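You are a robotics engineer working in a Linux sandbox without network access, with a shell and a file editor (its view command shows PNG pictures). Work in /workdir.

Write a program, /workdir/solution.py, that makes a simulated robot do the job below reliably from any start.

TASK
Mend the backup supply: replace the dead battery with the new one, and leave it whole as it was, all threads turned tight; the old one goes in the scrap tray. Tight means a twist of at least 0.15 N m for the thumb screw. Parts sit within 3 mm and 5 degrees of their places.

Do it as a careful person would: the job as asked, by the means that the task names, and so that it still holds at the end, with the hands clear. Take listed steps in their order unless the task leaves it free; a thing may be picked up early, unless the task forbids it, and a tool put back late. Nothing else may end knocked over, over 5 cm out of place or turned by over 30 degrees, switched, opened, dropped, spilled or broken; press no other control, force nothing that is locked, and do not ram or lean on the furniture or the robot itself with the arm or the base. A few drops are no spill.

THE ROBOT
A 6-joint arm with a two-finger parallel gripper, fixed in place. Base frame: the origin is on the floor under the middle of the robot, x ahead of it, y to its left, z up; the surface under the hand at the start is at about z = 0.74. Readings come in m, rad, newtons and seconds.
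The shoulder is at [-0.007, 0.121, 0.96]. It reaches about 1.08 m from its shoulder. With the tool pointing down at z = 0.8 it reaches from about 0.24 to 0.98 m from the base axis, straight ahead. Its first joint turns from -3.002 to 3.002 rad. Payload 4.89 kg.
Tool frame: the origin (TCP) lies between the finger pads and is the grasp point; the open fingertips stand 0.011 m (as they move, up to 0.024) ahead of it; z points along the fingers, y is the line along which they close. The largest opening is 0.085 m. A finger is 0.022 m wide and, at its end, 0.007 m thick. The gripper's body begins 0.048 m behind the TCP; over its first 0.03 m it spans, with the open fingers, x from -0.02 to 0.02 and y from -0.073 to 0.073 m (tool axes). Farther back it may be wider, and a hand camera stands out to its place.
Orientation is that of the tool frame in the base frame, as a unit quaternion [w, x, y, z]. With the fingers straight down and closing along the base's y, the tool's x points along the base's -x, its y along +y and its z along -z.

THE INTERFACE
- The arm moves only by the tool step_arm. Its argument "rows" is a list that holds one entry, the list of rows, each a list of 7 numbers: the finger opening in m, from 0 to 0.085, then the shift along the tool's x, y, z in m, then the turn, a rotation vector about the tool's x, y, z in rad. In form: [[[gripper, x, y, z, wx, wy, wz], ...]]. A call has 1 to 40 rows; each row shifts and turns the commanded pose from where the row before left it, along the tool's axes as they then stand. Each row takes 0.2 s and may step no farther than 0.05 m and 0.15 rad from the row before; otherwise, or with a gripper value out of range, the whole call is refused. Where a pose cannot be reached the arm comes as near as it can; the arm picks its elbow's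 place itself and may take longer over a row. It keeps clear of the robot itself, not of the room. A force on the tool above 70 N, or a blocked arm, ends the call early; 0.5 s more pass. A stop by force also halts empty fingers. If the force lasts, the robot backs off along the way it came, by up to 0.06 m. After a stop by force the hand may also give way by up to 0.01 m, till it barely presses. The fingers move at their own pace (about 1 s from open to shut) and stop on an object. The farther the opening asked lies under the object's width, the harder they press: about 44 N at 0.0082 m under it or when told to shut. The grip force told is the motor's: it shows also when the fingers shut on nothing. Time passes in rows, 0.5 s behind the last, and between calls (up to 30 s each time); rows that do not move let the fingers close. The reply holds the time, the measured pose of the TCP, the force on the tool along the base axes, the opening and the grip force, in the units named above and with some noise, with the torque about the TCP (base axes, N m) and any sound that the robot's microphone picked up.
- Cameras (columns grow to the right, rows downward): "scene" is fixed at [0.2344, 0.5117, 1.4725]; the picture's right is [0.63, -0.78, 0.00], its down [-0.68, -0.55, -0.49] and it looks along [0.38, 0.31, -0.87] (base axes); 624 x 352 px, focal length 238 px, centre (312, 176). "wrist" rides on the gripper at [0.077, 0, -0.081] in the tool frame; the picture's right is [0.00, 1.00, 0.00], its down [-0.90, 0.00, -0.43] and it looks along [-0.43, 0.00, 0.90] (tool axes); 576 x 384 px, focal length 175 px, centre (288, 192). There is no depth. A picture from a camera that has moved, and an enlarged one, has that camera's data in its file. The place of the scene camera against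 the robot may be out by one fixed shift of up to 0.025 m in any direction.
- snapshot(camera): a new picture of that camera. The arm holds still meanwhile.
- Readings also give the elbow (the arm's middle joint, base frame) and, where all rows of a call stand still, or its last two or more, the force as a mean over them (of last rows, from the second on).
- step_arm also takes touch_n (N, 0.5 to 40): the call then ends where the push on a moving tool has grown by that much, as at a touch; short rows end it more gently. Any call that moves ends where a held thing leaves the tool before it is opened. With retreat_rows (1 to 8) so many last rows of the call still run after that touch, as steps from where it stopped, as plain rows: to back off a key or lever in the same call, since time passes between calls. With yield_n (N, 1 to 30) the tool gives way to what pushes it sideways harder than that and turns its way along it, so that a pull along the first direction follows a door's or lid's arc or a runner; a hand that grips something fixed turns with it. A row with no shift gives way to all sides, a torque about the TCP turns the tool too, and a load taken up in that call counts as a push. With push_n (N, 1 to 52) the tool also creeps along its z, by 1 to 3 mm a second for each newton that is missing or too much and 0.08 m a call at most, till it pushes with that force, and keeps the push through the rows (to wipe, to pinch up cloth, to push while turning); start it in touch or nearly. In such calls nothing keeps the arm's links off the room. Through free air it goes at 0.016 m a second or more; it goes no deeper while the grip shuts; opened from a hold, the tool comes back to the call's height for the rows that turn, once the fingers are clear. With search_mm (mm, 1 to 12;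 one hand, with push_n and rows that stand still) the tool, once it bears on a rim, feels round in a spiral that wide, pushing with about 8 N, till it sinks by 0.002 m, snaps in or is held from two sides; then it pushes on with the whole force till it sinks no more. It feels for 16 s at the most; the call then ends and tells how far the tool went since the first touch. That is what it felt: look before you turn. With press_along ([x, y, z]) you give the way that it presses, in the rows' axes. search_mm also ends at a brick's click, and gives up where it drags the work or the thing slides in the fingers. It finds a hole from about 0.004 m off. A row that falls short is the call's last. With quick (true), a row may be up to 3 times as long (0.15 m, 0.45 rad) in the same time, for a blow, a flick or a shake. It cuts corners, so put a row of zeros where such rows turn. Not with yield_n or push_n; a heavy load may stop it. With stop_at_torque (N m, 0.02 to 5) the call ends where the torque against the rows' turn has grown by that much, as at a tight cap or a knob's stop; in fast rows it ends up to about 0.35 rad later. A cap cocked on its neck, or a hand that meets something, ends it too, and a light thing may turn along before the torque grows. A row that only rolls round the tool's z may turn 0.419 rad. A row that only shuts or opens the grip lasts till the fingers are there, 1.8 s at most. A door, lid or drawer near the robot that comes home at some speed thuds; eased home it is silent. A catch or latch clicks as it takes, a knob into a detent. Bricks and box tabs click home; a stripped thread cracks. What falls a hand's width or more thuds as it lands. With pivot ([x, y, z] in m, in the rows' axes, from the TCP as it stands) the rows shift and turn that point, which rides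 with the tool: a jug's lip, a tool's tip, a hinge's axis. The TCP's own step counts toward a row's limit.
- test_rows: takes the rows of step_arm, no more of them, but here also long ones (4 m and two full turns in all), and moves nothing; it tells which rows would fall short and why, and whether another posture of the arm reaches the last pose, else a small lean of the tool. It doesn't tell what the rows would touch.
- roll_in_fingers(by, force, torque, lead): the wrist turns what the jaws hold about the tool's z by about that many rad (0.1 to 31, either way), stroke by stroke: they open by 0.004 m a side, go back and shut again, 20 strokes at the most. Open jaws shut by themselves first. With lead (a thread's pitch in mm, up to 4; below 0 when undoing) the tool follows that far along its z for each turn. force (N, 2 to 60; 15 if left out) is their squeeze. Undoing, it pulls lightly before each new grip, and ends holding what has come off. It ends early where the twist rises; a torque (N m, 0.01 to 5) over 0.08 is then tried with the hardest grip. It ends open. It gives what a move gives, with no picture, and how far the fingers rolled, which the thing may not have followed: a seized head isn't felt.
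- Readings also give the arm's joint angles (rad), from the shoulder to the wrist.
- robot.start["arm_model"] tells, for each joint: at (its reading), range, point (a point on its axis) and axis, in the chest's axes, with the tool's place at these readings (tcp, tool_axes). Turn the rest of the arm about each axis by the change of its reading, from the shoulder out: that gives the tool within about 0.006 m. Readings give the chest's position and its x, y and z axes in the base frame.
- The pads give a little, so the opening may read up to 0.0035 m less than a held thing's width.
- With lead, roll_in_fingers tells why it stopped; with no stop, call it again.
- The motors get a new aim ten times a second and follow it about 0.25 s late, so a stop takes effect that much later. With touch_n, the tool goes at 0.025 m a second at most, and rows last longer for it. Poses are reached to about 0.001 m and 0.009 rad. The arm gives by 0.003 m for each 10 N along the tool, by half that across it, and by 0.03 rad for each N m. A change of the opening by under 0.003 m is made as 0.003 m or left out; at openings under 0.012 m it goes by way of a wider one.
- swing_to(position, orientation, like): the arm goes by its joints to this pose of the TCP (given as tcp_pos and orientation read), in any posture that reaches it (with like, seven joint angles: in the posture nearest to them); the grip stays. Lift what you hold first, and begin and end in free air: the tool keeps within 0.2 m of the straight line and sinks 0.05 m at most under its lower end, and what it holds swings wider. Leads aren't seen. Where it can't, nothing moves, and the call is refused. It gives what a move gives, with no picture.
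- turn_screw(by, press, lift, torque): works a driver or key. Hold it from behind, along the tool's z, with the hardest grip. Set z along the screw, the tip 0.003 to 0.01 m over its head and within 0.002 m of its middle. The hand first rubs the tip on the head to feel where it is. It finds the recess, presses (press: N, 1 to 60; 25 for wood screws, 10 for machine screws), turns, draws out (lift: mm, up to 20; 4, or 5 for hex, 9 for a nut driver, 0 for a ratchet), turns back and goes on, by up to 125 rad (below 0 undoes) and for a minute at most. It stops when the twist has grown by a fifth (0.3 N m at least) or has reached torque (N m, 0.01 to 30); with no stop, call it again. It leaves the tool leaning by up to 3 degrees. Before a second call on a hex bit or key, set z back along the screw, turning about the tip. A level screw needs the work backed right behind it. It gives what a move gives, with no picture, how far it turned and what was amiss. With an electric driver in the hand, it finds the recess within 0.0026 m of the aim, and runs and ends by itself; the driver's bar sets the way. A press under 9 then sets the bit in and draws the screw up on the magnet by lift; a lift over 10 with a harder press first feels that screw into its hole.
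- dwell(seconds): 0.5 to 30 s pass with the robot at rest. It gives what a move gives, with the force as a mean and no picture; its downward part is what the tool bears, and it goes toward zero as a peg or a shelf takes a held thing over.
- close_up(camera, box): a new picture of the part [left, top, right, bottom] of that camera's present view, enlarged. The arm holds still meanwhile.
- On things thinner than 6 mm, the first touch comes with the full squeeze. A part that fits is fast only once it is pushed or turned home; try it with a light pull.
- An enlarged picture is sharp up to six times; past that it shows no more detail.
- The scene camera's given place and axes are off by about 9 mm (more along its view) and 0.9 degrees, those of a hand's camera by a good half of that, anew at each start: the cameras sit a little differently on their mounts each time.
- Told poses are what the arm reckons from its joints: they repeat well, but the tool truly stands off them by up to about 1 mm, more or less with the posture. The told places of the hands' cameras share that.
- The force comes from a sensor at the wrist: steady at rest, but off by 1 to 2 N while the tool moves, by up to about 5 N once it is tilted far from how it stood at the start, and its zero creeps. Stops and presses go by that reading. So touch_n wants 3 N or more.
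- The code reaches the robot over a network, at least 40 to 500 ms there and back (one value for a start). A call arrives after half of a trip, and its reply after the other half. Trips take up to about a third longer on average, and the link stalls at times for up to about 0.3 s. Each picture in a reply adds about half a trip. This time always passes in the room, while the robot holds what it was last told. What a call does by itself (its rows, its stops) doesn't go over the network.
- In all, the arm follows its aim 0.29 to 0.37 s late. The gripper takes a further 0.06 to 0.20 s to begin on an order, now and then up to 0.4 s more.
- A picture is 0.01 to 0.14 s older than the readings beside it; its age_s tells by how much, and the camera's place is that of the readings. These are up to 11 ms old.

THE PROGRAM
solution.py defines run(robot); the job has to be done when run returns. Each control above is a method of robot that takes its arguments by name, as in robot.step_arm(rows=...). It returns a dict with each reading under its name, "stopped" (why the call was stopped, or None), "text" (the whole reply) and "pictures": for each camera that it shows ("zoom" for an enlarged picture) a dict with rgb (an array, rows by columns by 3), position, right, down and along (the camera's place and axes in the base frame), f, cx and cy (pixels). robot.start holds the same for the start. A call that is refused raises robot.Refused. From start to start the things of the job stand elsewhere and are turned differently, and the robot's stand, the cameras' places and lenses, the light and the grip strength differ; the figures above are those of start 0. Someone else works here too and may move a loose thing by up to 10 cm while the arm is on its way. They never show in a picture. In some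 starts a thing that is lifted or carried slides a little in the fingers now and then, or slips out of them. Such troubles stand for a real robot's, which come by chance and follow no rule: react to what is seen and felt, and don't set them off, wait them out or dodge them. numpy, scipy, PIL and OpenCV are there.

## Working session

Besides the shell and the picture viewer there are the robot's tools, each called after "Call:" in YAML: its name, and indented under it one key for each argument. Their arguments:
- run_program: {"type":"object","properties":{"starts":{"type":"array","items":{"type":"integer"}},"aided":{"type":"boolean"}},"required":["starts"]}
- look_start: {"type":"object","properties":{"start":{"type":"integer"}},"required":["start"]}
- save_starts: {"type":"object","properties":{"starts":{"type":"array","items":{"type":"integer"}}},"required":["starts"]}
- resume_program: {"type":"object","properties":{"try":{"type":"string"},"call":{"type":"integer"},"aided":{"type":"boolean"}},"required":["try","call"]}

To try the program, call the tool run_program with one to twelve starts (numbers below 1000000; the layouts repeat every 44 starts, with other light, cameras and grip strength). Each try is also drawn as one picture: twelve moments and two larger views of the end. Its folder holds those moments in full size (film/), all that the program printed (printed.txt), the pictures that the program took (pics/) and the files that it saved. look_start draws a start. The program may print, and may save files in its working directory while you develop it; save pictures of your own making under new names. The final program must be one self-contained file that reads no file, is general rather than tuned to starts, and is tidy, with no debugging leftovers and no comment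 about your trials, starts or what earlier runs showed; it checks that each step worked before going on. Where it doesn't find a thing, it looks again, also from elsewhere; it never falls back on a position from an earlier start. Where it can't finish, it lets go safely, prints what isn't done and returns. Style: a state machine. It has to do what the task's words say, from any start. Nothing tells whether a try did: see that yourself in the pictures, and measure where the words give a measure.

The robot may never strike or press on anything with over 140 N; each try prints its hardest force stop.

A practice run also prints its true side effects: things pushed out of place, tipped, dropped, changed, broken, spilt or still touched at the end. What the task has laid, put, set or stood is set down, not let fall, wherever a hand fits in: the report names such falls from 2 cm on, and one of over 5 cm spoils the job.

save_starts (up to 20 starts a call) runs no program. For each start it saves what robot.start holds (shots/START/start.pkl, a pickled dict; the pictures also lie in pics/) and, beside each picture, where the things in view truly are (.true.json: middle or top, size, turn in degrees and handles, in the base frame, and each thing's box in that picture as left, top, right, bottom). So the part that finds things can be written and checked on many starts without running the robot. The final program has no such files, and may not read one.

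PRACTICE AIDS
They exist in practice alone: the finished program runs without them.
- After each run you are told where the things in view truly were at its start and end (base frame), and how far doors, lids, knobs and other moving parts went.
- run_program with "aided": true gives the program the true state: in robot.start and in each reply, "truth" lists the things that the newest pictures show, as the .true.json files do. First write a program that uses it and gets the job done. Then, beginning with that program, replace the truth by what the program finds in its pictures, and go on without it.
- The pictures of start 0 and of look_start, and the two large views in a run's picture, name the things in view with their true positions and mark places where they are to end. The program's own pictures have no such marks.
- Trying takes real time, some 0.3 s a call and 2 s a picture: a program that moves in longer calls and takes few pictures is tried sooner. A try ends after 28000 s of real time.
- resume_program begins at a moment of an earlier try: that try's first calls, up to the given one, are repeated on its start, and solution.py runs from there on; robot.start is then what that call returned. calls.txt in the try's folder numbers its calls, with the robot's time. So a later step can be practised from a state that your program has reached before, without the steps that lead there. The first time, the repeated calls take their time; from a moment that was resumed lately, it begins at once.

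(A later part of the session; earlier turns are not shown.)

```bash
cd /workdir && cat src/e_scene.py
```

```text
# ---------------------------------------------------------------- looking

# The least quality of a match: where a thing is expected, anywhere, and to stop searching.
EXPECTED, SEEN, SURE = 0.45, 0.55, 0.66
CALIBRATION = np.array([6, 6, 10, DEG, DEG, DEG, 0.01, 20, 20, 20, 3 * DEG])
SEARCH_RADIUS = 140
SEARCH_CENTRES = list(itertools.product((-290, -100, 100, 290), (-90, 90)))


class Scene:
    """Where the parts are, as far as the wrist camera has shown."""

    def __init__(self, arm):
        self.arm = arm
        self.wrist = View(arm.robot.start["pictures"]["wrist"])
        self.mount = inverse(arm.bench @ arm.pose) @ self.wrist.told
        self.lens = np.zeros(7)
        self.poses = {part: part.home for part in (BASE, DEAD, LINK, CLAMP, COVER, TRAY)}
        self.poses[SCREW] = TIGHT_SCREW
        self.clues = {NEW: shift(*TRAY.home[:3, 3] * (-1, 1, 1))}
        self.obstacles = []

    def placed(self, *without):
        return FIXTURES + self.obstacles + [item for part, pose in self.poses.items()
                                            if part not in without for item in part.shape.at(pose)]

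    def ground(self, *without):
        return Bodies(self.placed(*without))

    def forget(self, part):
        """Keep only a clue to where a part may be."""
        self.clues[part] = self.poses.pop(part)

    def home(self, part):
        return self.poses[BASE] @ part.home

    def is_home(self, part):
        return self.is_at(part, self.home(part))

    def is_at(self, part, target, distance=2.5, angle=4 * DEG):
        if part not in self.poses:
            return False
        return all(np.less(part.off(self.poses[part], target), (distance, angle)))

    def picture(self, points, *subjects):
        """A close-up round some points; all known things but the subjects may hide them."""
        self.wrist.told = self.arm.bench @ self.arm.pose @ self.mount
        size = self.wrist.size
        pixels = projected(self.wrist.projection(self.arm.bench, self.lens), points).clip(0, size)
        low, high = pixels.min(0) - 12, pixels.max(0) + 12
        half = size / 2 * np.clip(((high - low) / size).max(), 1 / 5, 1)
        middle = np.clip((low + high) / 2, half, size - half)
        reply = self.arm.ask("close_up", camera="wrist",
                             box=np.r_[middle - half, middle + half].tolist())
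        view = View(reply["pictures"]["zoom"])
        view.place(self.arm.bench, self.lens)
        screens = self.placed(*subjects) + hand(round(self.arm.gap), False).at(self.arm.pose)
        if self.arm.load and self.arm.load not in subjects:
            screens += self.arm.load.shape.at(self.arm.pose @ self.arm.in_hand)
        view.screens = Bodies(screens)
        return view

    def stand_over(self, point, distance, yaw=-90 * DEG, aside=0.0, lean=0.0):
        """Bring the camera of the open hand to a distance above a point."""
        self.arm.opening = WIDE_OPEN
        tool = pointing_down(yaw, point) @ shift(*[0.2 * distance, aside, -distance]
                                                 - self.mount[:3, 3])
        tool = turn_about(point, X * lean) @ tool
        self.arm.travel(self.arm.reach.leaned(tool, point, 10, 40), self.ground())

    def find_bench(self):
        """Put the bench frame roughly on the unit, looking about until a camera shows it."""
        arm = self.arm
        arm.set_bench(shift(z=BOARD_ABOVE_FLOOR))
        start, pictures = arm.pose, arm.robot.start["pictures"]
        for swing in (0, 0, 25, -25, 50, -50):
            if not pictures:
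                arm.follow([turn(Z * swing * DEG) @ start])
                pictures = {name: arm.ask("snapshot", camera=name)["pictures"][name]
                            for name in ("wrist", "scene")}
            for name in ("wrist", "scene"):
                if self._fix_bench(pictures[name], 1050, 180):
                    return
            pictures = None
        raise Setback("the backup supply is not in sight")

    def _fix_bench(self, picture, radius, degrees):
        view = View(picture)
        view.place(self.arm.bench, self.lens)
        view.screens = Bodies(hand(round(self.arm.gap), False).at(self.arm.pose))
        places = disc((0, 0), radius, 20)
        pixels = projected(view.matrix, np.c_[places, np.zeros(len(places))])
        places = places[np.all((pixels > 0) & (pixels < view.size), 1)]
        match = find_station(view, places, np.arange(-degrees, degrees, 4) * DEG)
        if match.quality > SEEN:
            self.arm.set_bench(self.arm.bench @ shift(*match.pose[:3, 3])
                               @ turn(Z * heading(match.pose)))
        return match.quality > SEEN

    def calibrate(self):
        """Work out the camera's true mount and the bench frame from views of the closed unit."""
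        top, views = Z * 82, []
        self.stand_over(top, 240)
        if not self._fix_bench(self.arm.ask("snapshot", camera="wrist")["pictures"]["wrist"],
                               60, 12):
            raise Setback("the backup supply is not where it seemed to be")
        unit_corners = np.vstack([solid.corners for solid in CLOSED_UNIT])
        for distance, yaw, aside, lean in ((240, -90, 0, 0), (170, -180, 0, 0), (160, -90, 0, 25),
                                           (170, 0, 0, 0), (200, -90, 200, 0), (200, -90, -250, 0)):
            self.stand_over(top, distance, yaw * DEG, aside, lean * DEG)
            views.append(self.picture(GAUGE.corners if distance >= 200 else 1.15 * unit_corners))
            views[-1].screens = Bodies(hand(WIDE_OPEN, False).at(self.arm.pose))
        if not any(self._fit_mount(views, offset)
                   for offset in sorted(disc((0, 0), 20, 6), key=length)):
            raise Setback("the views of the unit do not agree")

    def _fit_mount(self, views, offset):
        """Try a calibration, beginning with camera and bench both off by an offset."""
        offset = np.array([*offset, 0])
        camera = inverse(self.arm.bench) @ views[0].told

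        def unpack(values):
            return (self.arm.bench @ shift(*values[7:10] + offset) @ turn(Z * values[10]),
                    np.r_[values[:3] + offset @ camera[:3, :3], values[3:7]])

        def model(values):
            return np.eye(4), [view.projection(*unpack(values)) for view in views]

        bench, lens = unpack(adjust(GAUGE, views, model, CALIBRATION, np.geomspace(14, 0.7, 12)))
        for view in views:
            view.place(bench, lens)
        qualities = [quality(GAUGE, np.eye(4), view) for view in views]
        if min(qualities) < EXPECTED or np.mean(qualities) < SURE:
            return False
        self.lens = lens
        self.arm.set_bench(bench)
        return True

    def glance(self, part, spreads=FLAT):
        """Look from where the hand is whether a part lies as believed; if not, forget it."""
        pose = self.poses[part]
        view = self.picture(moved(pose, part.shape.corners), part)
        match = match_near(part.shape, pose, [view], spreads)
        if match.quality > EXPECTED:
            self.poses[part] = part.levelled(match.pose)
        else:
            self.forget(part)
        return part in self.poses

    def visit(self, part, spreads=FLAT):
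        """Go and glance at a part from above."""
        self.stand_over(self.poses[part][:3, 3], 150 + 0.8 * part.shape.radius)
        return self.glance(part, spreads)

    def confirm(self, part):
        """See whether a part still lies as believed, and find it if not."""
        if part in self.poses:
            self.visit(part, RESTING if part.pinches else FLAT)
        self.find(part)

    def follow_unit(self):
        """See where the unit, which is loose, stands now; what is in it has gone along."""
        base, mark = self.poses[BASE], COVER if self.is_home(COVER) else BASE
        relative = {part: inverse(base) @ pose for part, pose in self.poses.items()}
        if self.visit(mark) or self.search(mark, base[:2, 3]):
            base = shift(*self.poses[mark][:2, 3]) @ turn(Z * heading(self.poses[mark]))
        self.poses.update({part: base @ pose for part, pose in relative.items()
                           if np.all(np.abs(pose[:2, 3]) < UNIT_HALF)})

    def find(self, part):
        """Search for a part whose pose isn't known: first round its clue, then everywhere."""
        if part not in self.poses:
            clue = self.clues[part][:2, 3]
            centres = [clue, *sorted(SEARCH_CENTRES, key=lambda centre: length(centre - clue))]
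            if not any(self.search(part, centre) for centre in centres):
                raise Missing(f"the {part.name} is not to be found")

    def search(self, part, centre):
        """Look for a part round a centre; tells whether it is there."""
        best = Match(SEEN, None, 0)
        for guess in self._guesses(part, np.array([*centre, 25])):
            if guess.quality > 0.8 * best.quality:
                best = max(best, self._examine(part, guess.pose), key=lambda m: m.quality)
            if best.quality > SURE:
                break
        if best.pose is not None:
            twin = min(part.twins(best.pose), key=lambda pose: pose[2, :3] @ -part.rests[0])
            self.poses[part] = part.levelled(twin)
        return part in self.poses

    def _examine(self, part, pose):
        """The match of a part near a pose, any way round, from two close views."""
        views = []
        for aside in (40, -40):
            self.stand_over(pose[:3, 3], 150 + 0.8 * part.shape.radius, aside=aside)
            views.append(self.picture(moved(pose, part.shape.corners), part))

        def evidence(match):
            turned = part.off(match.pose, self.clues[part])[1]
            return (match.quality - 0.4 - 0.015 * turned) * match.samples

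        return max((match_near(part.shape, pose @ turn(np.pi * axis), views, FREE)
                    for axis in (0 * Z, X, Y, Z)), key=evidence)

    def _guesses(self, part, centre):
        """Matches of a part round a centre: at its clue or home, at rest, leaning any way."""
        step = np.clip(part.shape.radius / 7, 4, 12)
        places, ground, views = disc(centre, SEARCH_RADIUS, step), self.ground(part), []
        area = disc(centre, SEARCH_RADIUS + part.shape.radius / 2, 20)
        for aside in (45, -45):
            self.stand_over(centre, 260, aside=aside)
            views.append(self.picture(np.c_[area, np.zeros(len(area))], part))

        def best_of(ups, spreads):
            return max((best_matches(part.shape, lying_poses(part, up, places, step, ground),
                                     views, step, spreads, count=3)[0] for up in ups),
                       key=lambda match: match.quality)

        yield match_near(part.shape, self.clues[part], views, LEANING)
        if part.pinches:
            yield match_near(part.shape, self.home(part), views, LEANING)
        yield best_of(part.rests, RESTING)
        if part.pinches:
            yield best_of(directions(40), LEANING)

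    def measure_load(self, spreads):
        """See how the held part sits in the fingers."""
        arm = self.arm
        pose = arm.pose @ arm.in_hand
        view = self.picture(moved(pose, arm.load.shape.corners), arm.load)
        match = match_near(arm.load.shape, pose, [view], spreads, arm.pose[:3, :3])
        if match.quality > EXPECTED:
            arm.in_hand = inverse(arm.pose) @ match.pose
        return match.quality > EXPECTED
```

```bash
cd /workdir && cat src/f_handling.py src/g_job.py
```

```text
# ---------------------------------------------------------------- planning

STEEPEST = 63 * DEG
RISE, MOST_LEAN = 90, 24
APPROACH = 32
STOPOVER = (180, -70)

# The holder is the part that the goal lies in, if any.
Plan = namedtuple("Plan", "grip goal holder")


class Planner:
    """Chooses grips, and places to put things down."""

    def __init__(self, arm, scene):
        self.arm, self.scene = arm, scene

    def stance(self, part, pose, grips):
        """The tool's pose for each grip of a part, leant where it would be out of reach."""
        pivot = moved(pose, part.pinches[0].point)
        return self.arm.reach.leaned(pose @ grips, pivot, RISE, MOST_LEAN)

    def costs(self, part, grips, pose, ground):
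        """How awkward each grip is with the part at a pose; infinite where it can't be had."""
        own = np.array([grip.pose for grip in grips])
        tools = self.stance(part, pose, own)
        slants = slant(-tools[:, :3, 2])
        leans = length((tools - pose @ own)[:, :3, 2])
        overhangs = ramp(np.abs(tools[:, 0] @ [100, 0, -70, 1]), 340, 440)
        costs = slants + 2 * leans + 0.2 * overhangs
        costs += 0.1 * ramp(np.abs(self.arm.reach.posture(tools)[2]), 2.4, 2.9)
        possible = (slants < STEEPEST) & self.arm.reach.allows(tools, RISE)
        gaps = np.array([(round(grip.pinch.width), grip.opening) for grip in grips])
        for shut, opening in np.unique(gaps[possible], axis=0):
            alike = possible & (gaps == (shut, opening)).all(1)
            points = np.vstack([hand(shut).wire, hand(opening).wire,
                                hand(opening).corners - Z * APPROACH])
            possible[alike] = ground.headroom(tools[alike], points, 1) > 1.2
        return np.where(possible, costs, np.inf)

    def pickups(self, part, ground, failed):
        """The grips by which a part can be taken up as it lies, and their costs."""
        pose, grips = self.scene.poses[part], part.grips
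        costs = self.costs(part, grips, pose, ground) + [grip.cost for grip in grips]
        for bad in failed:
            costs += [0.6 * (grip.pinch is bad.pinch and grip.pose[:3, 0] @ bad.pose[:3, 0] > 0.9)
                      for grip in grips]
        usable = np.flatnonzero(costs < np.inf)
        if not len(usable):
            raise Setback(f"the fingers cannot get at the {part.name}")
        leant = inverse(pose) @ self.stance(part, pose, np.array([grip.pose for grip in grips]))
        return [grips[i]._replace(pose=leant[i]) for i in usable], costs[usable]

    def plan(self, part, goals, holder, failed):
        """A grip that takes a part to one of the goals, or else to a place on the way there."""
        ground = self.scene.ground(part)
        pickups, first = self.pickups(part, ground, failed)

        def table(grips, poses, fitting=False):
            costs = np.array([self.costs(part, grips, pose, ground) for pose in poses])
            return np.where([not fitting or part.fits_by(grip) for grip in grips], costs, np.inf)

        totals = first + table(pickups, goals, holder is BASE)
        totals += np.linspace(0, 0.1, len(goals))[:, None]
        if totals.min() == np.inf:
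            last = table(part.grips, goals[::len(goals) // 8 + 1], holder is BASE).min(0)
            goals, holder = self.stopovers(part), None
            between = table(part.grips, goals) + [grip.cost for grip in part.grips]
            onward = (between + last).min(1)
            onward = np.minimum(onward, 2 + (between + (between + onward[:, None]).min(0)).min(1))
            totals = first + table(pickups, goals) + onward[:, None]
        if totals.min() == np.inf:
            raise Setback(f"no grip turns the {part.name} the right way up")
        goal, grip = np.unravel_index(totals.argmin(), totals.shape)
        return Plan(pickups[grip], goals[goal], holder)

    def free_place(self, part, footprint, wish, margin):
        """The place nearest to a wish where a footprint lies on bare board with room round it."""
        places = disc(wish, 600, 10)
        points = places[:, None] + footprint
        ground = self.scene.ground(part)
        on_board = (ground.heights(points) == 0).all(1)
        free = places[on_board & (ground.heights(points, margin) == 0).all(1)]
        if not len(free):
            raise Setback(f"there is no room to put the {part.name} down")
        return shift(*free[length(free - np.asarray(wish)[:2]).argmin()])

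    def parking(self, part, wish):
        """An upright pose on the board, turned as in the unit."""
        pose = part.resting(part.rests[0], heading(part.home))
        corners = moved(pose, part.shape.corners)[:, :2]
        lines = np.linspace(corners.min(0) - 8, corners.max(0) + 8, 9)
        footprint = np.stack(np.meshgrid(*lines.T), -1).reshape(-1, 2)
        return [self.free_place(part, footprint, wish, 14) @ pose]

    def stopovers(self, part):
        """Poses in the open in which a part can be left while the grip is changed."""
        place = self.free_place(part, disc((0, 0), max(40, 0.8 * part.shape.radius), 20),
                                STOPOVER, 50)
        return [place @ part.resting(up, yaw * DEG)
                for up in part.rests for yaw in range(0, 360, 45)]

    def aside(self, part, grip):
        """The stopover that is easiest with the grip that the part is held in."""
        ground = self.scene.ground(part)
        return min(self.stopovers(part), key=lambda pose: self.costs(part, [grip], pose, ground)[0])

    def in_tray(self, part):
        """Upright poses on the tray's floor, the ones in the middle first."""
        offsets = sorted(itertools.product((0, -17, 17), (0, -24, 24)), key=length)
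        poses = [shift(*offset, TRAY_FLOOR) @ part.resting(Z, (yaw + half) * DEG)
                 for offset in offsets for yaw in (0, -20, 20, -35, 35) for half in (0, 180)]
        return [self.scene.poses[TRAY] @ pose for pose in poses
                if np.all(np.abs(moved(pose, part.shape.corners)[:, :2]) < TRAY_INSIDE - 6)]


# ---------------------------------------------------------------- handling

# How far above its home a part first meets the unit, the push in N that takes it home,
# and how far from home it may then seem to be.
Fit = namedtuple("Fit", "entry push slack")
FITS = {NEW: Fit(31, 12, 2.5), LINK: Fit(8, 30, 2), CLAMP: Fit(7, 30, 2),
        COVER: Fit(9, 10, 1.5), SCREW: Fit(8, 4, 1.8)}
NUDGES = [(0, 0), (0, 0), (1.3, 0), (-1.3, 0), (0, 1.3), (0, -1.3)]
GIVE = 0.3


class Handler:
    """Takes parts up and puts them down."""

    def __init__(self, arm, scene, planner):
        self.arm, self.scene, self.planner = arm, scene, planner
        self.failed = {}
        self.grip = None

    def bring(self, part, goals, arrived, holder=None):
        """Move a part until a look shows that it has arrived; a holder is what it goes into."""
        for _ in range(6):
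            self.scene.find(part)
            if arrived():
                return
            plan = self.planner.plan(part, goals(), holder, self.failed.get(part, []))
            if self.straddle(part, plan.grip):
                self.lift(part)
                if not self.put(plan.goal, plan.holder):
                    self.put(self.planner.aside(part, plan.grip))
                    raise Setback(f"the place for the {part.name} does not take it")
        if part not in self.scene.poses or not arrived():
            raise Setback(f"the {part.name} does not come to lie as it should")

    def straddle(self, part, grip):
        """Bring the open fingers round a part, unless a last look shows it elsewhere."""
        arm, scene = self.arm, self.scene
        believed, arm.opening = scene.poses[part], grip.opening
        tool = self.planner.stance(part, believed, grip.pose)
        arm.travel(tool @ shift(z=-APPROACH), scene.ground())
        if not (scene.glance(part) and scene.is_at(part, believed, 5)):
            return False
        self.grip, tool = grip, self.planner.stance(part, scene.poses[part], grip.pose)
        arm.settle(tool @ shift(z=-APPROACH))
        if arm.follow([tool], 3, touch=5) or arm.settle(tool):
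            self.miss(part, "the fingers met something")
        return True

    def miss(self, part, reason):
        self.failed.setdefault(part, []).append(self.grip)
        self.scene.forget(part)
        raise Setback(f"{reason} at the {part.name}")

    def holding(self):
        return (abs(self.arm.gap - self.grip.pinch.width) < 3.5
                and self.arm.reading["gripper_force"] > 8)

    def lift(self, part):
        """Shut the fingers on a part and draw it straight up."""
        arm, pinch = self.arm, self.grip.pinch
        arm.set_opening(max(pinch.width - 14, 0))
        if not self.holding():
            self.miss(part, "the grip is wrong")
        in_hand = inverse(arm.pose) @ self.scene.poses.pop(part)
        axis, point = in_hand[:3, :3] @ pinch.axis, moved(in_hand, pinch.point)
        if self.grip.is_square:
            in_hand = turn_about(point, aligning(axis, Y * np.sign(axis[1]))) @ in_hand
        arm.load, arm.in_hand = part, shift(y=-point[1]) @ in_hand
        pull = 12 if part is COVER else 30
        if arm.rise(14, 2, pull) and arm.rise(10, 1, pull):
            raise Stuck(f"the {part.name} did not come along")
        self.failed.pop(part, None)

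    def tool_for(self, goal):
        """The tool's pose that has the held part at a goal, its lowest point no lower."""
        arm = self.arm
        tool = self.planner.stance(arm.load, goal, inverse(arm.in_hand))
        return shift(z=arm.load.foot(goal) - arm.load.foot(tool @ arm.in_hand)) @ tool

    def check_load(self):
        spreads = PINCHED if self.grip.is_square else LEANING
        if not (self.holding() and self.scene.measure_load(spreads)):
            raise Setback(f"the {self.arm.load.name} is not in the fingers as it was")

    def carry_over(self, goal):
        """Take the held part to just above a goal, and see there how it sits in the fingers."""
        arm, ground = self.arm, self.scene.ground()
        height = CLEARANCE - ground.headroom(goal[None], arm.load.shape.wire, 8)[0]
        self.check_load()
        arm.travel(shift(z=height) @ self.tool_for(goal), ground)
        self.check_load()
        arm.travel(shift(z=height) @ self.tool_for(goal), ground)

    def lower(self, tool, entry, push):
        """Go down onto a tool pose, slowly from the entry on; tells how many mm are missing."""
        arm = self.arm
        above = shift(z=entry + 4) @ tool
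        if not (arm.follow([above], 4, touch=5) or arm.settle(above)):
            arm.rise(-entry - 7 - 2 * GIVE * push, 1 + entry / 30, push)
        if not self.holding():
            raise Setback(f"the {arm.load.name} has left the fingers")
        return arm.pose[2, 3] - tool[2, 3]

    def put(self, goal, holder=None):
        """Leave the held part at a goal and look at it there, unless the place won't take it."""
        scene, part = self.scene, self.arm.load
        self.carry_over(goal)
        if holder is TRAY:
            believed = scene.poses[TRAY]
            if not (scene.glance(TRAY) and scene.is_at(TRAY, believed, 6)):
                return False
        if not (self.fit(goal) if holder is BASE else self.set_down(goal)):
            return False
        self.let_go()
        scene.glance(part, LEANING)
        return True

    def set_down(self, goal):
        """Lower the held part onto a goal; if something is in the way, note that."""
        missing = self.lower(self.tool_for(goal), 0, 7)
        if missing > 8:
            self.scene.obstacles.append((box(40, 40, (0, 1)), shift(*goal[:2, 3])))
        return missing <= 8

    def fit(self, home):
        """Push the held part home, trying again close by where it bears on a rim."""
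        arm, fit = self.arm, FITS[self.arm.load]
        for nudge in NUDGES:
            tool = self.tool_for(shift(*nudge) @ home)
            arm.settle(shift(z=arm.aim[2, 3] - tool[2, 3]) @ tool)
            missing = self.lower(tool, fit.entry, fit.push)
            if -3.5 < missing < fit.slack or "snap" in arm.reading["text"]:
                return True
            arm.rise(8, 3)
            self.check_load()
        return False

    def let_go(self):
        """Open the fingers and draw them back."""
        arm = self.arm
        if arm.load:
            self.scene.poses[arm.load] = arm.pose @ arm.in_hand
        arm.set_opening(self.grip.opening)
        arm.load = self.grip = None
        arm.follow([arm.aim @ shift(z=-APPROACH)], 12)

    def recover(self):
        """Get the hand empty and clear, wherever it is."""
        arm, part = self.arm, self.arm.load
        if part:
            arm.act("dwell", seconds=1)
            if self.holding():
                arm.rise(TABLE_Z - part.foot(arm.pose @ arm.in_hand), 2, touch=6)
        if self.grip:
            self.let_go()
        if part:
            self.scene.forget(part)


# ---------------------------------------------------------------- the job

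PARKING = {COVER: (-220, -80), CLAMP: (70, -105), LINK: (-40, -105), SCREW: (170, -90)}
THREAD_LEAD = 0.8
LOOSENING_TORQUE, TIGHTENING_TORQUE = 0.5, 0.3
TRIES_PER_STATE = 6


class State(enum.Enum):
    """The states in their usual order, each with what is to be done in it."""
    SURVEY = "find the supply and the new battery"
    LOOSEN_SCREW = "undo the thumb screw"
    REMOVE_COVER = "take the cover off"
    KEEP_SCREW = "see that the thumb screw is safe"
    REMOVE_CLAMP = "take the clamp off"
    REMOVE_LINK = "take the terminal link off"
    SCRAP_BATTERY = "put the dead battery in the scrap tray"
    FIT_BATTERY = "put the new battery in"
    FIT_LINK = "push the terminal link home"
    FIT_CLAMP = "push the clamp home"
    FIT_COVER = "put the cover on"
    FIT_SCREW = "set the thumb screw on its thread"
    TIGHTEN_SCREW = "tighten the thumb screw"
    INSPECT = "check the finished work"
    DONE = "nothing"


class Job:
    """The state machine. Each state's method does and checks its step, and names the next."""

    def __init__(self, robot):
        self.arm = Arm(robot)
        self.scene = Scene(self.arm)
        self.planner = Planner(self.arm, self.scene)
        self.handler = Handler(self.arm, self.scene, self.planner)
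        self.state = State.SURVEY
        self.tries = dict.fromkeys(State, 0)

    def run(self):
        while self.state is not State.DONE and self.tries[self.state] < TRIES_PER_STATE:
            self.tries[self.state] += 1
            try:
                if self.state is not State.SURVEY:
                    self.scene.follow_unit()
                self.state = getattr(self, self.state.name.lower())()
            except Setback as setback:
                print(f"Setback while trying to {self.state.value}: {setback}.")
                self.handler.recover()
        self.arm.rise(max(200 - self.arm.pose[2, 3], 0))
        states = list(State)
        left = [state.value for state in states[states.index(self.state):-1]]
        print(f"Not done: {'; '.join(left)}." if left else "The supply is mended.")

    def survey(self):
        self.scene.find_bench()
        self.scene.calibrate()
        self.scene.find(NEW)
        return State.LOOSEN_SCREW

    def loosen_screw(self):
        """The undone screw is left standing in the cover's hole, and goes along with it."""
        if "come off" not in self.roll_screw(-1, LOOSENING_TORQUE):
            raise Setback("the thumb screw has not come off its thread")
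        self.arm.opening = 15
        self.arm.follow([shift(z=-14) @ self.arm.aim @ turn(Z * -5 * DEG)], 1, touch=3)
        self.handler.let_go()
        self.scene.poses[SCREW] = self.scene.home(SCREW)
        return State.REMOVE_COVER

    def remove_cover(self):
        self.scene.confirm(TRAY)
        try:
            self.with_screw(self.park)
        except Stuck:
            self.handler.recover()
            self.scene.poses.update({part: self.scene.home(part) for part in (COVER, SCREW)})
            return State.LOOSEN_SCREW
        return State.KEEP_SCREW

    def keep_screw(self):
        self.scene.confirm(SCREW)
        if not self.screw_rides():
            self.park(SCREW)
        return State.FIT_COVER if self.scene.is_home(NEW) else State.REMOVE_CLAMP

    def remove_clamp(self):
        self.park(CLAMP)
        return State.REMOVE_LINK

    def remove_link(self):
        self.park(LINK)
        return State.SCRAP_BATTERY

    def scrap_battery(self):
        self.scene.confirm(TRAY)
        self.handler.bring(DEAD, lambda: self.planner.in_tray(DEAD), self.is_scrapped, TRAY)
        return State.INSPECT if self.scene.is_home(NEW) else State.FIT_BATTERY

    def fit_battery(self):
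        self.fit(NEW)
        return State.FIT_LINK

    def fit_link(self):
        self.fit(LINK)
        return State.FIT_CLAMP

    def fit_clamp(self):
        self.fit(CLAMP)
        return State.FIT_COVER

    def fit_cover(self):
        self.with_screw(self.fit)
        return State.FIT_SCREW

    def fit_screw(self):
        """A screw that is nowhere to be seen may have fallen into the unit."""
        try:
            self.scene.confirm(SCREW)
        except Missing:
            return State.REMOVE_COVER
        self.fit(SCREW)
        return State.TIGHTEN_SCREW

    def tighten_screw(self):
        if "torque asked for" not in self.roll_screw(1, TIGHTENING_TORQUE):
            raise Setback("the thumb screw has not come tight")
        self.handler.let_go()
        self.scene.poses[SCREW] = self.scene.poses[BASE] @ TIGHT_SCREW
        return State.INSPECT

    def inspect(self):
        for part in (SCREW, COVER, TRAY, DEAD):
            self.scene.confirm(part)
        if not (self.scene.is_at(SCREW, self.scene.poses[BASE] @ TIGHT_SCREW)
                and self.scene.is_home(COVER)):
            return State.LOOSEN_SCREW
        if not self.is_scrapped():
            return State.SCRAP_BATTERY
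        self.scene.stand_over(Y * -100, 300)
        return State.DONE

    def park(self, part):
        """Put a part down in the open on the board."""
        def is_parked():
            pose = self.scene.poses[part]
            around = self.scene.ground(part).heights(moved(pose, part.shape.wire), 14)
            return pose[2, :3] @ part.rests[0] > np.cos(10 * DEG) and around.max() <= 0

        self.handler.bring(part, lambda: self.planner.parking(part, PARKING[part]), is_parked)

    def fit(self, part):
        """Put a part in its place in the unit."""
        home = self.scene.home(part)
        self.handler.bring(part, lambda: part.twins(home), lambda: self.scene.is_home(part), BASE)
        self.scene.poses[part] = home

    def screw_rides(self):
        return self.scene.is_at(SCREW, self.scene.poses[COVER] @ SCREW_IN_COVER, 6, 15 * DEG)

    def with_screw(self, move):
        """Move the cover; unless the screw is known to lie elsewhere, expect it in the hole."""
        if COVER in self.scene.poses and self.screw_rides():
            self.scene.forget(SCREW)
        move(COVER)
        self.scene.poses.setdefault(SCREW, self.scene.poses[COVER] @ SCREW_IN_COVER)

    def is_scrapped(self):
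        pose = inverse(self.scene.poses[TRAY]) @ self.scene.poses[DEAD]
        inside = np.all(np.abs(moved(pose, DEAD.shape.corners)[:, :2]) < TRAY_INSIDE + 3)
        return inside and pose[2, 3] < TRAY_FLOOR + 31

    def roll_screw(self, way, torque):
        """Roll the screw in the fingers until something ends that; tells what did."""
        arm = self.arm
        self.handler.grip = grip = SCREW.grips[0]
        tool = shift(*self.scene.poses[SCREW][:3, 3]) @ turn(Z * -90 * DEG) @ grip.pose
        arm.opening = grip.opening
        arm.travel(tool @ shift(z=-APPROACH), self.scene.ground())
        if arm.follow([tool], 3, touch=5):
            raise Setback("the fingers met something at the thumb screw")
        for _ in range(6):
            arm.settle(shift(z=arm.aim[2, 3] - tool[2, 3]) @ tool)
            stopped = arm.act("roll_in_fingers", by=31 * way, lead=THREAD_LEAD * way, torque=torque)
            if stopped:
                return stopped
        return ""


def run(robot):
    Job(robot).run()
```

```bash
cd /workdir && cat dev/bench.py dev/mkbench.py dev/debug.py dev/s.sh dev/show.py dev/t.py dev/ed.py; cat /tmp/b1.py; ls dev dev/bench runs
```

```text
import os; os.environ['OMP_NUM_THREADS']=os.environ['OPENBLAS_NUM_THREADS']='1'
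exec(open('/workdir/dev/t.py').read())
cv2.setNumThreads(0)
import multiprocessing as mp
CASES=[c for f in sorted(glob.glob('/workdir/dev/bench/*.pkl')) for c in pickle.load(open(f,'rb'))]
def caseview(c):
    p=dict(c['pic']); 
    if p['rgb'].ndim<3: p['rgb']=cv2.imdecode(p['rgb'],1)
    st=c['st']; v=View(p); v.place(st['bench'],st['lens'])
    pl=FIXTURES+[it for nm,T in st['poses'].items() if nm!=c['name'] for it in PARTS[nm].shape.at(T)]+hand(c['gap'],False).at(c['tool'])
    if st['load'] and st['load']!=c['name']: pl+=PARTS[st['load']].shape.at(c['tool']@st['in_hand'])
    v.screens=Bodies(pl); return v
def kind(c): return 'held' if c['st']['load']==c['name'] else 'flat' if c['a'][0][2]<1 else 'free'
def err(c,P):
    p=PARTS[c['name']]; T=min(p.twins(c['T']),key=lambda t:apart(t,P)[1]); return np.r_[(P-T)[:3,3],turn_between(T,P)/DEG]
def bench(f,pick=lambda c:True,lim=2,show=True):
    global _f; _f=f; ids=[i for i,c in enumerate(CASES) if pick(c)]
    for p in PARTS.values(): p.shape.templates
    with mp.Pool(2) as P: R=P.map(_one,ids)
    G={}
    for i,r in zip(ids,R): G.setdefault((CASES[i]['name'],kind(CASES[i])),[]).append((i,*r))
    for k,g in sorted(G.items()):
        q=np.array([x[1] for x in g]); E=np.array([x[2] for x in g]); bad=np.abs(E).max(1)>lim
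        print(f'{k[0][-7:]:7s} {k[1]} n={len(g):2d} q {q.min():.2f}/{q.mean():.2f} bias',E[~bad].mean(0).round(1),'sd',E[~bad].std(0).round(1),'bad',bad.sum(),*([f"{CASES[x[0]]['run'][1:3]}/{CASES[x[0]]['run'][9:]}:{CASES[x[0]]['n']}({np.abs(x[2]).max():.1f})" for x,b in zip(g,bad) if b][:4] if show else []))
    return dict(zip(ids,R))
def _one(i):
    c=CASES[i]; m=_f(c,caseview(c),np.random.default_rng(i)); return m.quality,err(c,m.pose),m.pose
def standard(noise):
    def f(c,v,rng):
        k=kind(c); sp={'held':PINCHED,'flat':FLAT,'free':LEANING}[k]; ax=c['tool'][:3,:3] if k=='held' else np.eye(3)
        w=np.array({'held':[1,0,1,0,1,0],'flat':[1,1,0,0,0,1],'free':[1,1,1,.5,.5,1]}[k])*np.repeat([1,DEG],3)
        return match_near(PARTS[c['name']].shape,nudged(c['T'],rng.normal(size=6)*w*noise,ax),[v],sp,ax)
    return f
exec(open('/workdir/dev/t.py').read())
import os
UP={'dead battery':-3.2,'new battery':-3.2,'cover':-7.5,'battery clamp':3.3,'terminal link':4,'thumb screw':7.2,'scrap tray':0,'backup supply':-39}
os.makedirs('/workdir/dev/bench',exist_ok=True)
for run in sys.argv[1:]:
    run=os.path.basename(run); L=runlog(run); out=[]; S=readsee(run)
    B=L[S[0][0]][2]['state']['bench']
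    c=next(t for t in L[0][2]['truth'] if 'cover' in t['name'])['centre']
    off=np.mean([moved(inverse(B),np.array(t['centre'])*1000)-s[4][:3,3]*[1,1,0]-[0,0,39] for s in S if s[1]=='backup supply' and s[5]>.7 for t in L[s[0]][2]['truth'] if t['name']=='backup supply unit'],0)
    for s in S:
        n,name,k,prior,got,q,a=s; r=L[n][2]
        t=next((t for t in r['truth'] if name in t['name'] and 'centre' in t and 'leaflet' not in t['name']),None)
        if k!=1 or not t or t['tilt']: continue
        T=shift(*moved(inverse(B),np.array(t['centre'])*1000)-off+Z*UP[name])@turn(Z*(t['yaw']*DEG-heading(B)-(np.pi/2 if 'clamp' in name else 0)))
        last=next(x[2] for x in L[n::-1] if 'tcp_pos' in x[2])
        out.append(dict(run=run,n=n,name=name,T=T,prior=prior,got=got,q=q,a=a,pic=dict(r['pictures']['zoom'].items()),st=r['state'],tool=inverse(B)@toolpose(last),gap=round(min(85,last['finger_gap']*1000))))
    pickle.dump(out,open(f'/workdir/dev/bench/{run}.pkl','wb')); print(run,len(out),off)


# ======== development only
import pickle, time, traceback
np.set_printoptions(precision=2, suppress=True, linewidth=200)
_D = {}
def _say(*a):
    print(*a, file=_D['txt'], flush=True)
def _v(a): return "(" + " ".join("%g" % (round(x, 1) + 0) for x in a) + ")"
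def _desc(T):
    return f"{_v(T[:3,3])} y{heading(T)/DEG:.1f} u{_v(T[2,:2 if abs(T[2,2])>.9 and T[2,2]>0 or T[2,2]<-.999 else 3]*100)}"
class _Cap(Exception): pass
class _Log:
    def __init__(s, robot):
        s.robot = robot; s.start = robot.start; s.Refused = robot.Refused; s.n = 0
        s.f = open('log.pkl', 'wb'); s.put('start', {}, robot.start); s.truth = {}
    def put(s, n, k, r):
        r = dict(r); r['pictures'] = {c: dict(p, rgb=cv2.imencode('.png', np.asarray(p['rgb'], np.uint8))[1]) for c, p in r.get('pictures', {}).items()}
        j = _D.get('job')
        if j: r['state'] = dict(bench=j.arm.bench, lens=j.scene.lens, poses={p.name: T for p, T in j.scene.poses.items()}, clues={p.name: T for p, T in j.scene.clues.items()}, load=j.arm.load and j.arm.load.name, in_hand=j.arm.in_hand, opening=j.arm.opening)
        pickle.dump((n, k, r), s.f); s.f.flush()
    def __getattr__(s, n):
        def call(**k):
            r = getattr(s.robot, n)(**k); s.n += 1; s.put(n, k, r)
            if r.get('pictures'): s.truth = {t['name']: t for t in r.get('truth') or []}
            if r.get('t', 0) > float(OPT.get('cap', 1700)): raise _Cap
            if 'tcp_pos' in r:
                a = _D['job'].arm; old = a.reading; a.reading = r; T = a.pose; a.reading = old
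                extra = [l[:120] for l in r['text'].split('\n') if l.split(':')[0] not in ('t', 'tcp_pos', 'orientation', 'force', 'moment', 'finger_gap', 'gripper_force', 'joint angles', 'elbow', 'chest position', 'chest axes', "joints allow a turn about the tool's z of", 'mean force')]
                _say(f"  {s.n} {n[:4]}{len(k['rows'][0]) if 'rows' in k else ''}{'T%g' % k['touch_n'] if 'touch_n' in k else ''} t={r['t']} {_desc(T)} F{_v(a.bench[:3,:3].T@r['force'])} gap={r['finger_gap']*1000:.1f}/{r['gripper_force']}", *extra)
            return r
        return call
def _true(part):
    t = next((t for n, t in _D['log'].truth.items() if part.name in n and 'centre' in t), None)
    if not t: return ''
    B = _D['job'].arm.bench
    return f" TRUE {_v(moved(inverse(B), np.array(t['centre'])*1000))} yaw {t['yaw']-heading(B)/DEG:.1f} tilt {t.get('tilt')}"
def _hook(cls, name, after):
    f = getattr(cls, name)
    def g(*a, **k):
        t0 = time.process_time(); r = f(*a, **k); after(r, time.process_time() - t0, *a); return r
    setattr(cls, name, g)
_mn = match_near
def match_near(shape, pose, views, *a, **k):
    t0 = time.process_time(); m = _mn(shape, pose, views, *a, **k)
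    part = next(p for p in (DEAD, NEW, LINK, CLAMP, COVER, SCREW, TRAY, BASE) if p.shape is shape)
    _say(f"SEE {_D['log'].n} {part.name} x{len(views)} q={m.quality:.2f} {_desc(m.pose)} d{_v(m.pose[:3,3]-pose[:3,3])} a{_v(turn_between(pose,m.pose)/DEG)} {time.process_time()-t0:.1f}s" + _true(part))
    pickle.dump((_D['log'].n, part.name, len(views), pose, m.pose, m.quality, a), _D['see']); _D['see'].flush()
    return m
_hook(Planner, 'plan', lambda r, t, s, part, *a: _say(f"PLAN {part.name} grip {_desc(r.grip.pose)} open {r.grip.opening} goal {_desc(r.goal)} {t:.1f}s"))
_hook(Scene, 'calibrate', lambda r, t, s: _say(f"CAL lens {s.lens[:3]} {s.lens[3:6]/DEG} {s.lens[6]:.4f} bench {_desc(s.arm.bench)} {heading(s.arm.bench)/DEG:.2f}"))
for _s in State:
    if hasattr(Job, _s.name.lower()):
        def _wrap(f, name):
            def g(self):
                _say(f"STATE {name} after call {_D['log'].n}")
                if name == OPT.get('stop'): return State.DONE
                try: return f(self)
                except Setback as e:
                    _say('SETBACK', e); raise
            return g
        setattr(Job, _s.name.lower(), _wrap(getattr(Job, _s.name.lower()), _s.name))
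def _begin(robot):
    _D['txt'] = open('debug.txt', 'w'); _D['see'] = open('see.pkl', 'wb')
    log = _D['log'] = _Log(robot)
    if 'resume' in OPT:
        import base64
        start, st, n = pickle.loads(base64.b64decode(OPT['resume']))
        start['pictures']['wrist']['rgb'] = np.zeros((384, 576, 3))
        log.start = start; log.n = n
    job = _D['job'] = Job(log)
    if 'resume' in OPT:
        parts = {p.name: p for p in (DEAD, NEW, LINK, CLAMP, COVER, SCREW, TRAY, BASE)}
        job.arm.set_bench(st['bench']); job.scene.lens = st['lens']; job.arm.opening = st['opening']
        job.scene.poses = {BASE: np.eye(4), **{parts[k]: T for k, T in st['poses'].items()}}; job.scene.clues.update({parts[k]: T for k, T in st.get('clues', {}).items()})
        job.arm.act('dwell', seconds=0.5)
    return job
def run(robot):
    job = _begin(robot)
    if 'state' in OPT: job.state = State[OPT['state']]
    try: job.run()
    except _Cap: print('TIME CAP')
#!/bin/bash
# short digest
dev/d.sh "$@" | sed 's/ d(.*s TRUE/ T/; s/ d(.*s$//; s/ y-\?0\.[0-9] / /; s/ yaw -\?0\.[0-9]//; s/ tilt 0//; s/ u(0 0)//g; s/after call //; s/^SEE //; s/ x1//' | cut -c1-150
"""show.py run:call,call ... draws the fits"""
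exec(open('/workdir/dev/t.py').read())
ims=[]
for a in sys.argv[1:]:
    run,ids=a.split(':'); L=runlog(run); S={s[0]:s for s in readsee(run)}
    for i in map(int,ids.split(',')):
        s=S.get(i) or (S.get(i+2) or S.get(i+3))
        if s and (s[0]==i or s[2]==2):
            p=PARTS[s[1]]; v=logview(L,i,p); ims.append(label(drawq(v,p.shape,s[4]),f'{run} {i} q{quality(p.shape,s[4],v):.2f}'))
        else: ims.append(label(draw(logview(L,i),[]),f'{run} {i}'))
sheet(ims,3 if len(ims)>4 else 2,size=(576,384) if len(ims)>4 else (768,512))
import glob,json,pickle,time,sys
from PIL import Image
for _f in sorted(glob.glob('/workdir/src/*.py')): exec(compile(open(_f).read(),_f,'exec'))
np.set_printoptions(precision=2,suppress=True,linewidth=200)
def readlog(fn):
    f=open(fn,'rb');out=[]
    while 1:
        try: n,k,r=pickle.load(f)
        except Exception: return out
        for p in r.get('pictures',{}).values(): p['rgb']=cv2.imdecode(p['rgb'],1)
        out.append((n,k,r))
def toolpose(r):
    q=list(r['orientation']);return frame(Rotation.from_quat(q[1:]+q[:1]).as_matrix(),np.array(r['tcp_pos'])*1000)
def draw(view,items):
    im=np.clip(view.rgb,0,255).astype(np.uint8).copy()
    for (sh,T),col in zip(items,((0,255,0),(255,0,255),(0,200,255),(255,255,0))):
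        for u in outline(sh,T,view,view.matrix)[2]: cv2.circle(im,tuple(int(a) for a in np.round(u*16)),16,col,-1,cv2.LINE_AA,4)
    return im
def sheet(ims,n=3,fn='/workdir/pics/m.png',size=(576,384)):
    ims=[cv2.resize(np.asarray(d,np.uint8),size,interpolation=cv2.INTER_AREA) for d in ims]
    while len(ims)%n: ims.append(ims[0]*0)
    Image.fromarray(np.vstack([np.hstack(ims[i:i+n]) for i in range(0,len(ims),n)])).save(fn)
def desc(T): return f"{np.round(T[:3,3],1)} yaw {heading(T)/DEG:.1f} up {np.round(T[2,:3],3)}"
PARTS={p.name:p for p in (DEAD,NEW,LINK,CLAMP,COVER,SCREW,TRAY,BASE)}
def logview(L,i,*without):
    n,k,r=L[i]; st=r['state']; last=next(x[2] for x in L[i::-1] if 'tcp_pos' in x[2])
    v=View(list(r['pictures'].values())[0]); v.place(st['bench'],st['lens']); v.tool=inverse(st['bench'])@toolpose(last)
    st['poses'].setdefault(BASE.name,np.eye(4))
    v.placed=FIXTURES+[it for nm,T in st['poses'].items() if PARTS[nm] not in without for it in PARTS[nm].shape.at(T)]
    v.screens=Bodies(v.placed+hand(round(min(85,last['finger_gap']*1000)),False).at(v.tool)); return v
def readsee(run):
    f=open(f'/workdir/runs/{run}/see.pkl','rb');out=[]
    while 1:
        try: out.append(pickle.load(f))
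        except Exception: return out
def runlog(run):
    import re
    L=readlog(f'/workdir/runs/{run}/log.pkl'); m=re.match(r'  (\d+) dwel',open(f'/workdir/runs/{run}/debug.txt').read())
    return L[:1]*(int(m[1])-1 if m else 0)+L
def label(im,t):
    im=np.ascontiguousarray(im); cv2.putText(im,t,(5,22),0,0.7,(0,0,0),4); cv2.putText(im,t,(5,22),0,0.7,(255,255,0),1); return im
def readlog(fn,upto=10**9):
    f=open(fn,'rb');out=[]
    class Lazy(dict):
        def __getitem__(s,k):
            v=dict.__getitem__(s,k); return cv2.imdecode(v,1) if k=='rgb' else v
    while len(out)<upto:
        try: n,k,r=pickle.load(f)
        except Exception: break
        r['pictures']={c:Lazy(p) for c,p in r.get('pictures',{}).items()}
        out.append((n,k,r))
    return out
def ortho(v,z,T=np.eye(4),x=(-100,100),y=(-56,56),s=8):
    X_,Y_=np.meshgrid(np.arange(x[0]*s,x[1]*s)/s,np.arange(y[1]*s,y[0]*s,-1)/s)
    px=projected(v.matrix@T,np.stack([X_,Y_,X_*0+z],-1)).astype(np.float32)
    im=(255*(np.clip(cv2.remap(v.rgb,px,None,cv2.INTER_CUBIC),0,255)/255)**.6).astype(np.uint8)
    for a in range(x[0]//10*10,x[1],10):
        cv2.putText(im,str(a),((a-x[0])*s-10,12),0,.4,(255,255,0))
        for b in range(y[0]//10*10,y[1],10):
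            cv2.drawMarker(im,((a-x[0])*s,(y[1]-b)*s),(255,255,0),0,5)
            cv2.putText(im,str(b),(0,(y[1]-b)*s),0,.4,(255,255,0))
    return im
def drawq(view,shape,pose,s=2):
    im=cv2.resize(np.clip(view.rgb,0,255).astype(np.uint8),None,fx=s,fy=s,interpolation=cv2.INTER_CUBIC)
    points,tangents,pixels,normals=outline(shape,pose,view,view.matrix)
    if not len(points): return im
    slack=max(1.2,0.45*view.millimetre(pose[:3,3])); o,st=view.edges_near(pixels,normals,2*slack)
    hits=ramp(st,0,0.45)*ramp(np.abs(o),1.6*slack,0.6*slack)
    P=lambda u:tuple(int(a) for a in np.round(((u+.5)*s-.5)*16))
    for u,h in zip(pixels,hits): cv2.circle(im,P(u),28,(int(255*(1-h)),int(255*h),0),-1,cv2.LINE_AA,4)
    spots,cols=shape.spots_from(moved(inverse(pose),view.eye)); sh=view.shows(moved(pose,spots))
    for u,c in zip(projected(view.matrix@pose,spots[sh]),cols[sh]):
        h=view.colours[c,int(round(u[1])),int(round(u[0]))]; cv2.circle(im,P(u),16*7,(int(255*(1-h)),int(255*h),255),2,cv2.LINE_AA,4)
    return im
def cases(runs,name,pick=lambda s:True,upto=10**9):
    out=[]
    for run in runs:
        L=runlog(run)
        for s in readsee(run):
            if s[1]==name and s[2]==1 and s[0]<upto and pick(s):
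                v=logview(L,s[0],PARTS[name]); st=L[s[0]][2]['state']
                if st['load'] and st['load']!=name: v.screens=Bodies(v.placed+hand(43,False).at(v.tool)+PARTS[st['load']].shape.at(v.tool@st['in_hand']))
                v.held=st['load']==name; out.append((s,v))
    return out
def edit(fn,*pairs):
    import glob
    fn=glob.glob(f'/workdir/src/{fn}_*.py')[0] if len(fn)==1 else fn
    s=open(fn).read()
    for p in pairs:
        if len(p)==3:
            assert s.count(p[0])==1,(fn,p[0],s.count(p[0]))
            i=s.index(p[0]); j=s.index(p[1],i) if p[1] else len(s); s=s[:i]+p[2]+s[j:]
        else:
            assert s.count(p[0])==1,(fn,p[0],s.count(p[0]))
            s=s.replace(*p)
    open(fn,'w').write(s)
exec(open('/workdir/dev/bench.py').read())
t0=time.time(); bench(standard(0),lambda c:c['name']!='backup supply'); print(time.time()-t0)
dev:
bench
bench.py
cal.py
cal0.pkl
cal0b.pkl
calt.py
d.sh
debug.py
ed.py
geom0.py
lib0.py
m1.py
m2.py
m3.py
m4.py
mkbench.py
moves.py
s.sh
show.py
t.py
t1.py
t2.py
v0.py

dev/bench:
017_start1.pkl
017_start15.pkl
017_start7.pkl
018_start10.pkl
018_start11.pkl
018_start15.pkl
018_start2.pkl
018_start3.pkl
018_start4.pkl
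018_start5.pkl
018_start6.pkl
018_start8.pkl
018_start9.pkl

runs:
002_start0
003_start0
004_start0
005_start0
006_start0
007_start0
008_start0
009_start0
010_start0
011_start0
011_start1
011_start10
011_start3
011_start7
011_start9
012_start14
013_start14
014_start0
014_start15
015_start0
015_start15
016_start0
017_start1
017_start15
017_start7
017_start9
018_start10
018_start11
018_start15
018_start2
018_start3
018_start4
018_start5
018_start6
018_start8
018_start9
```

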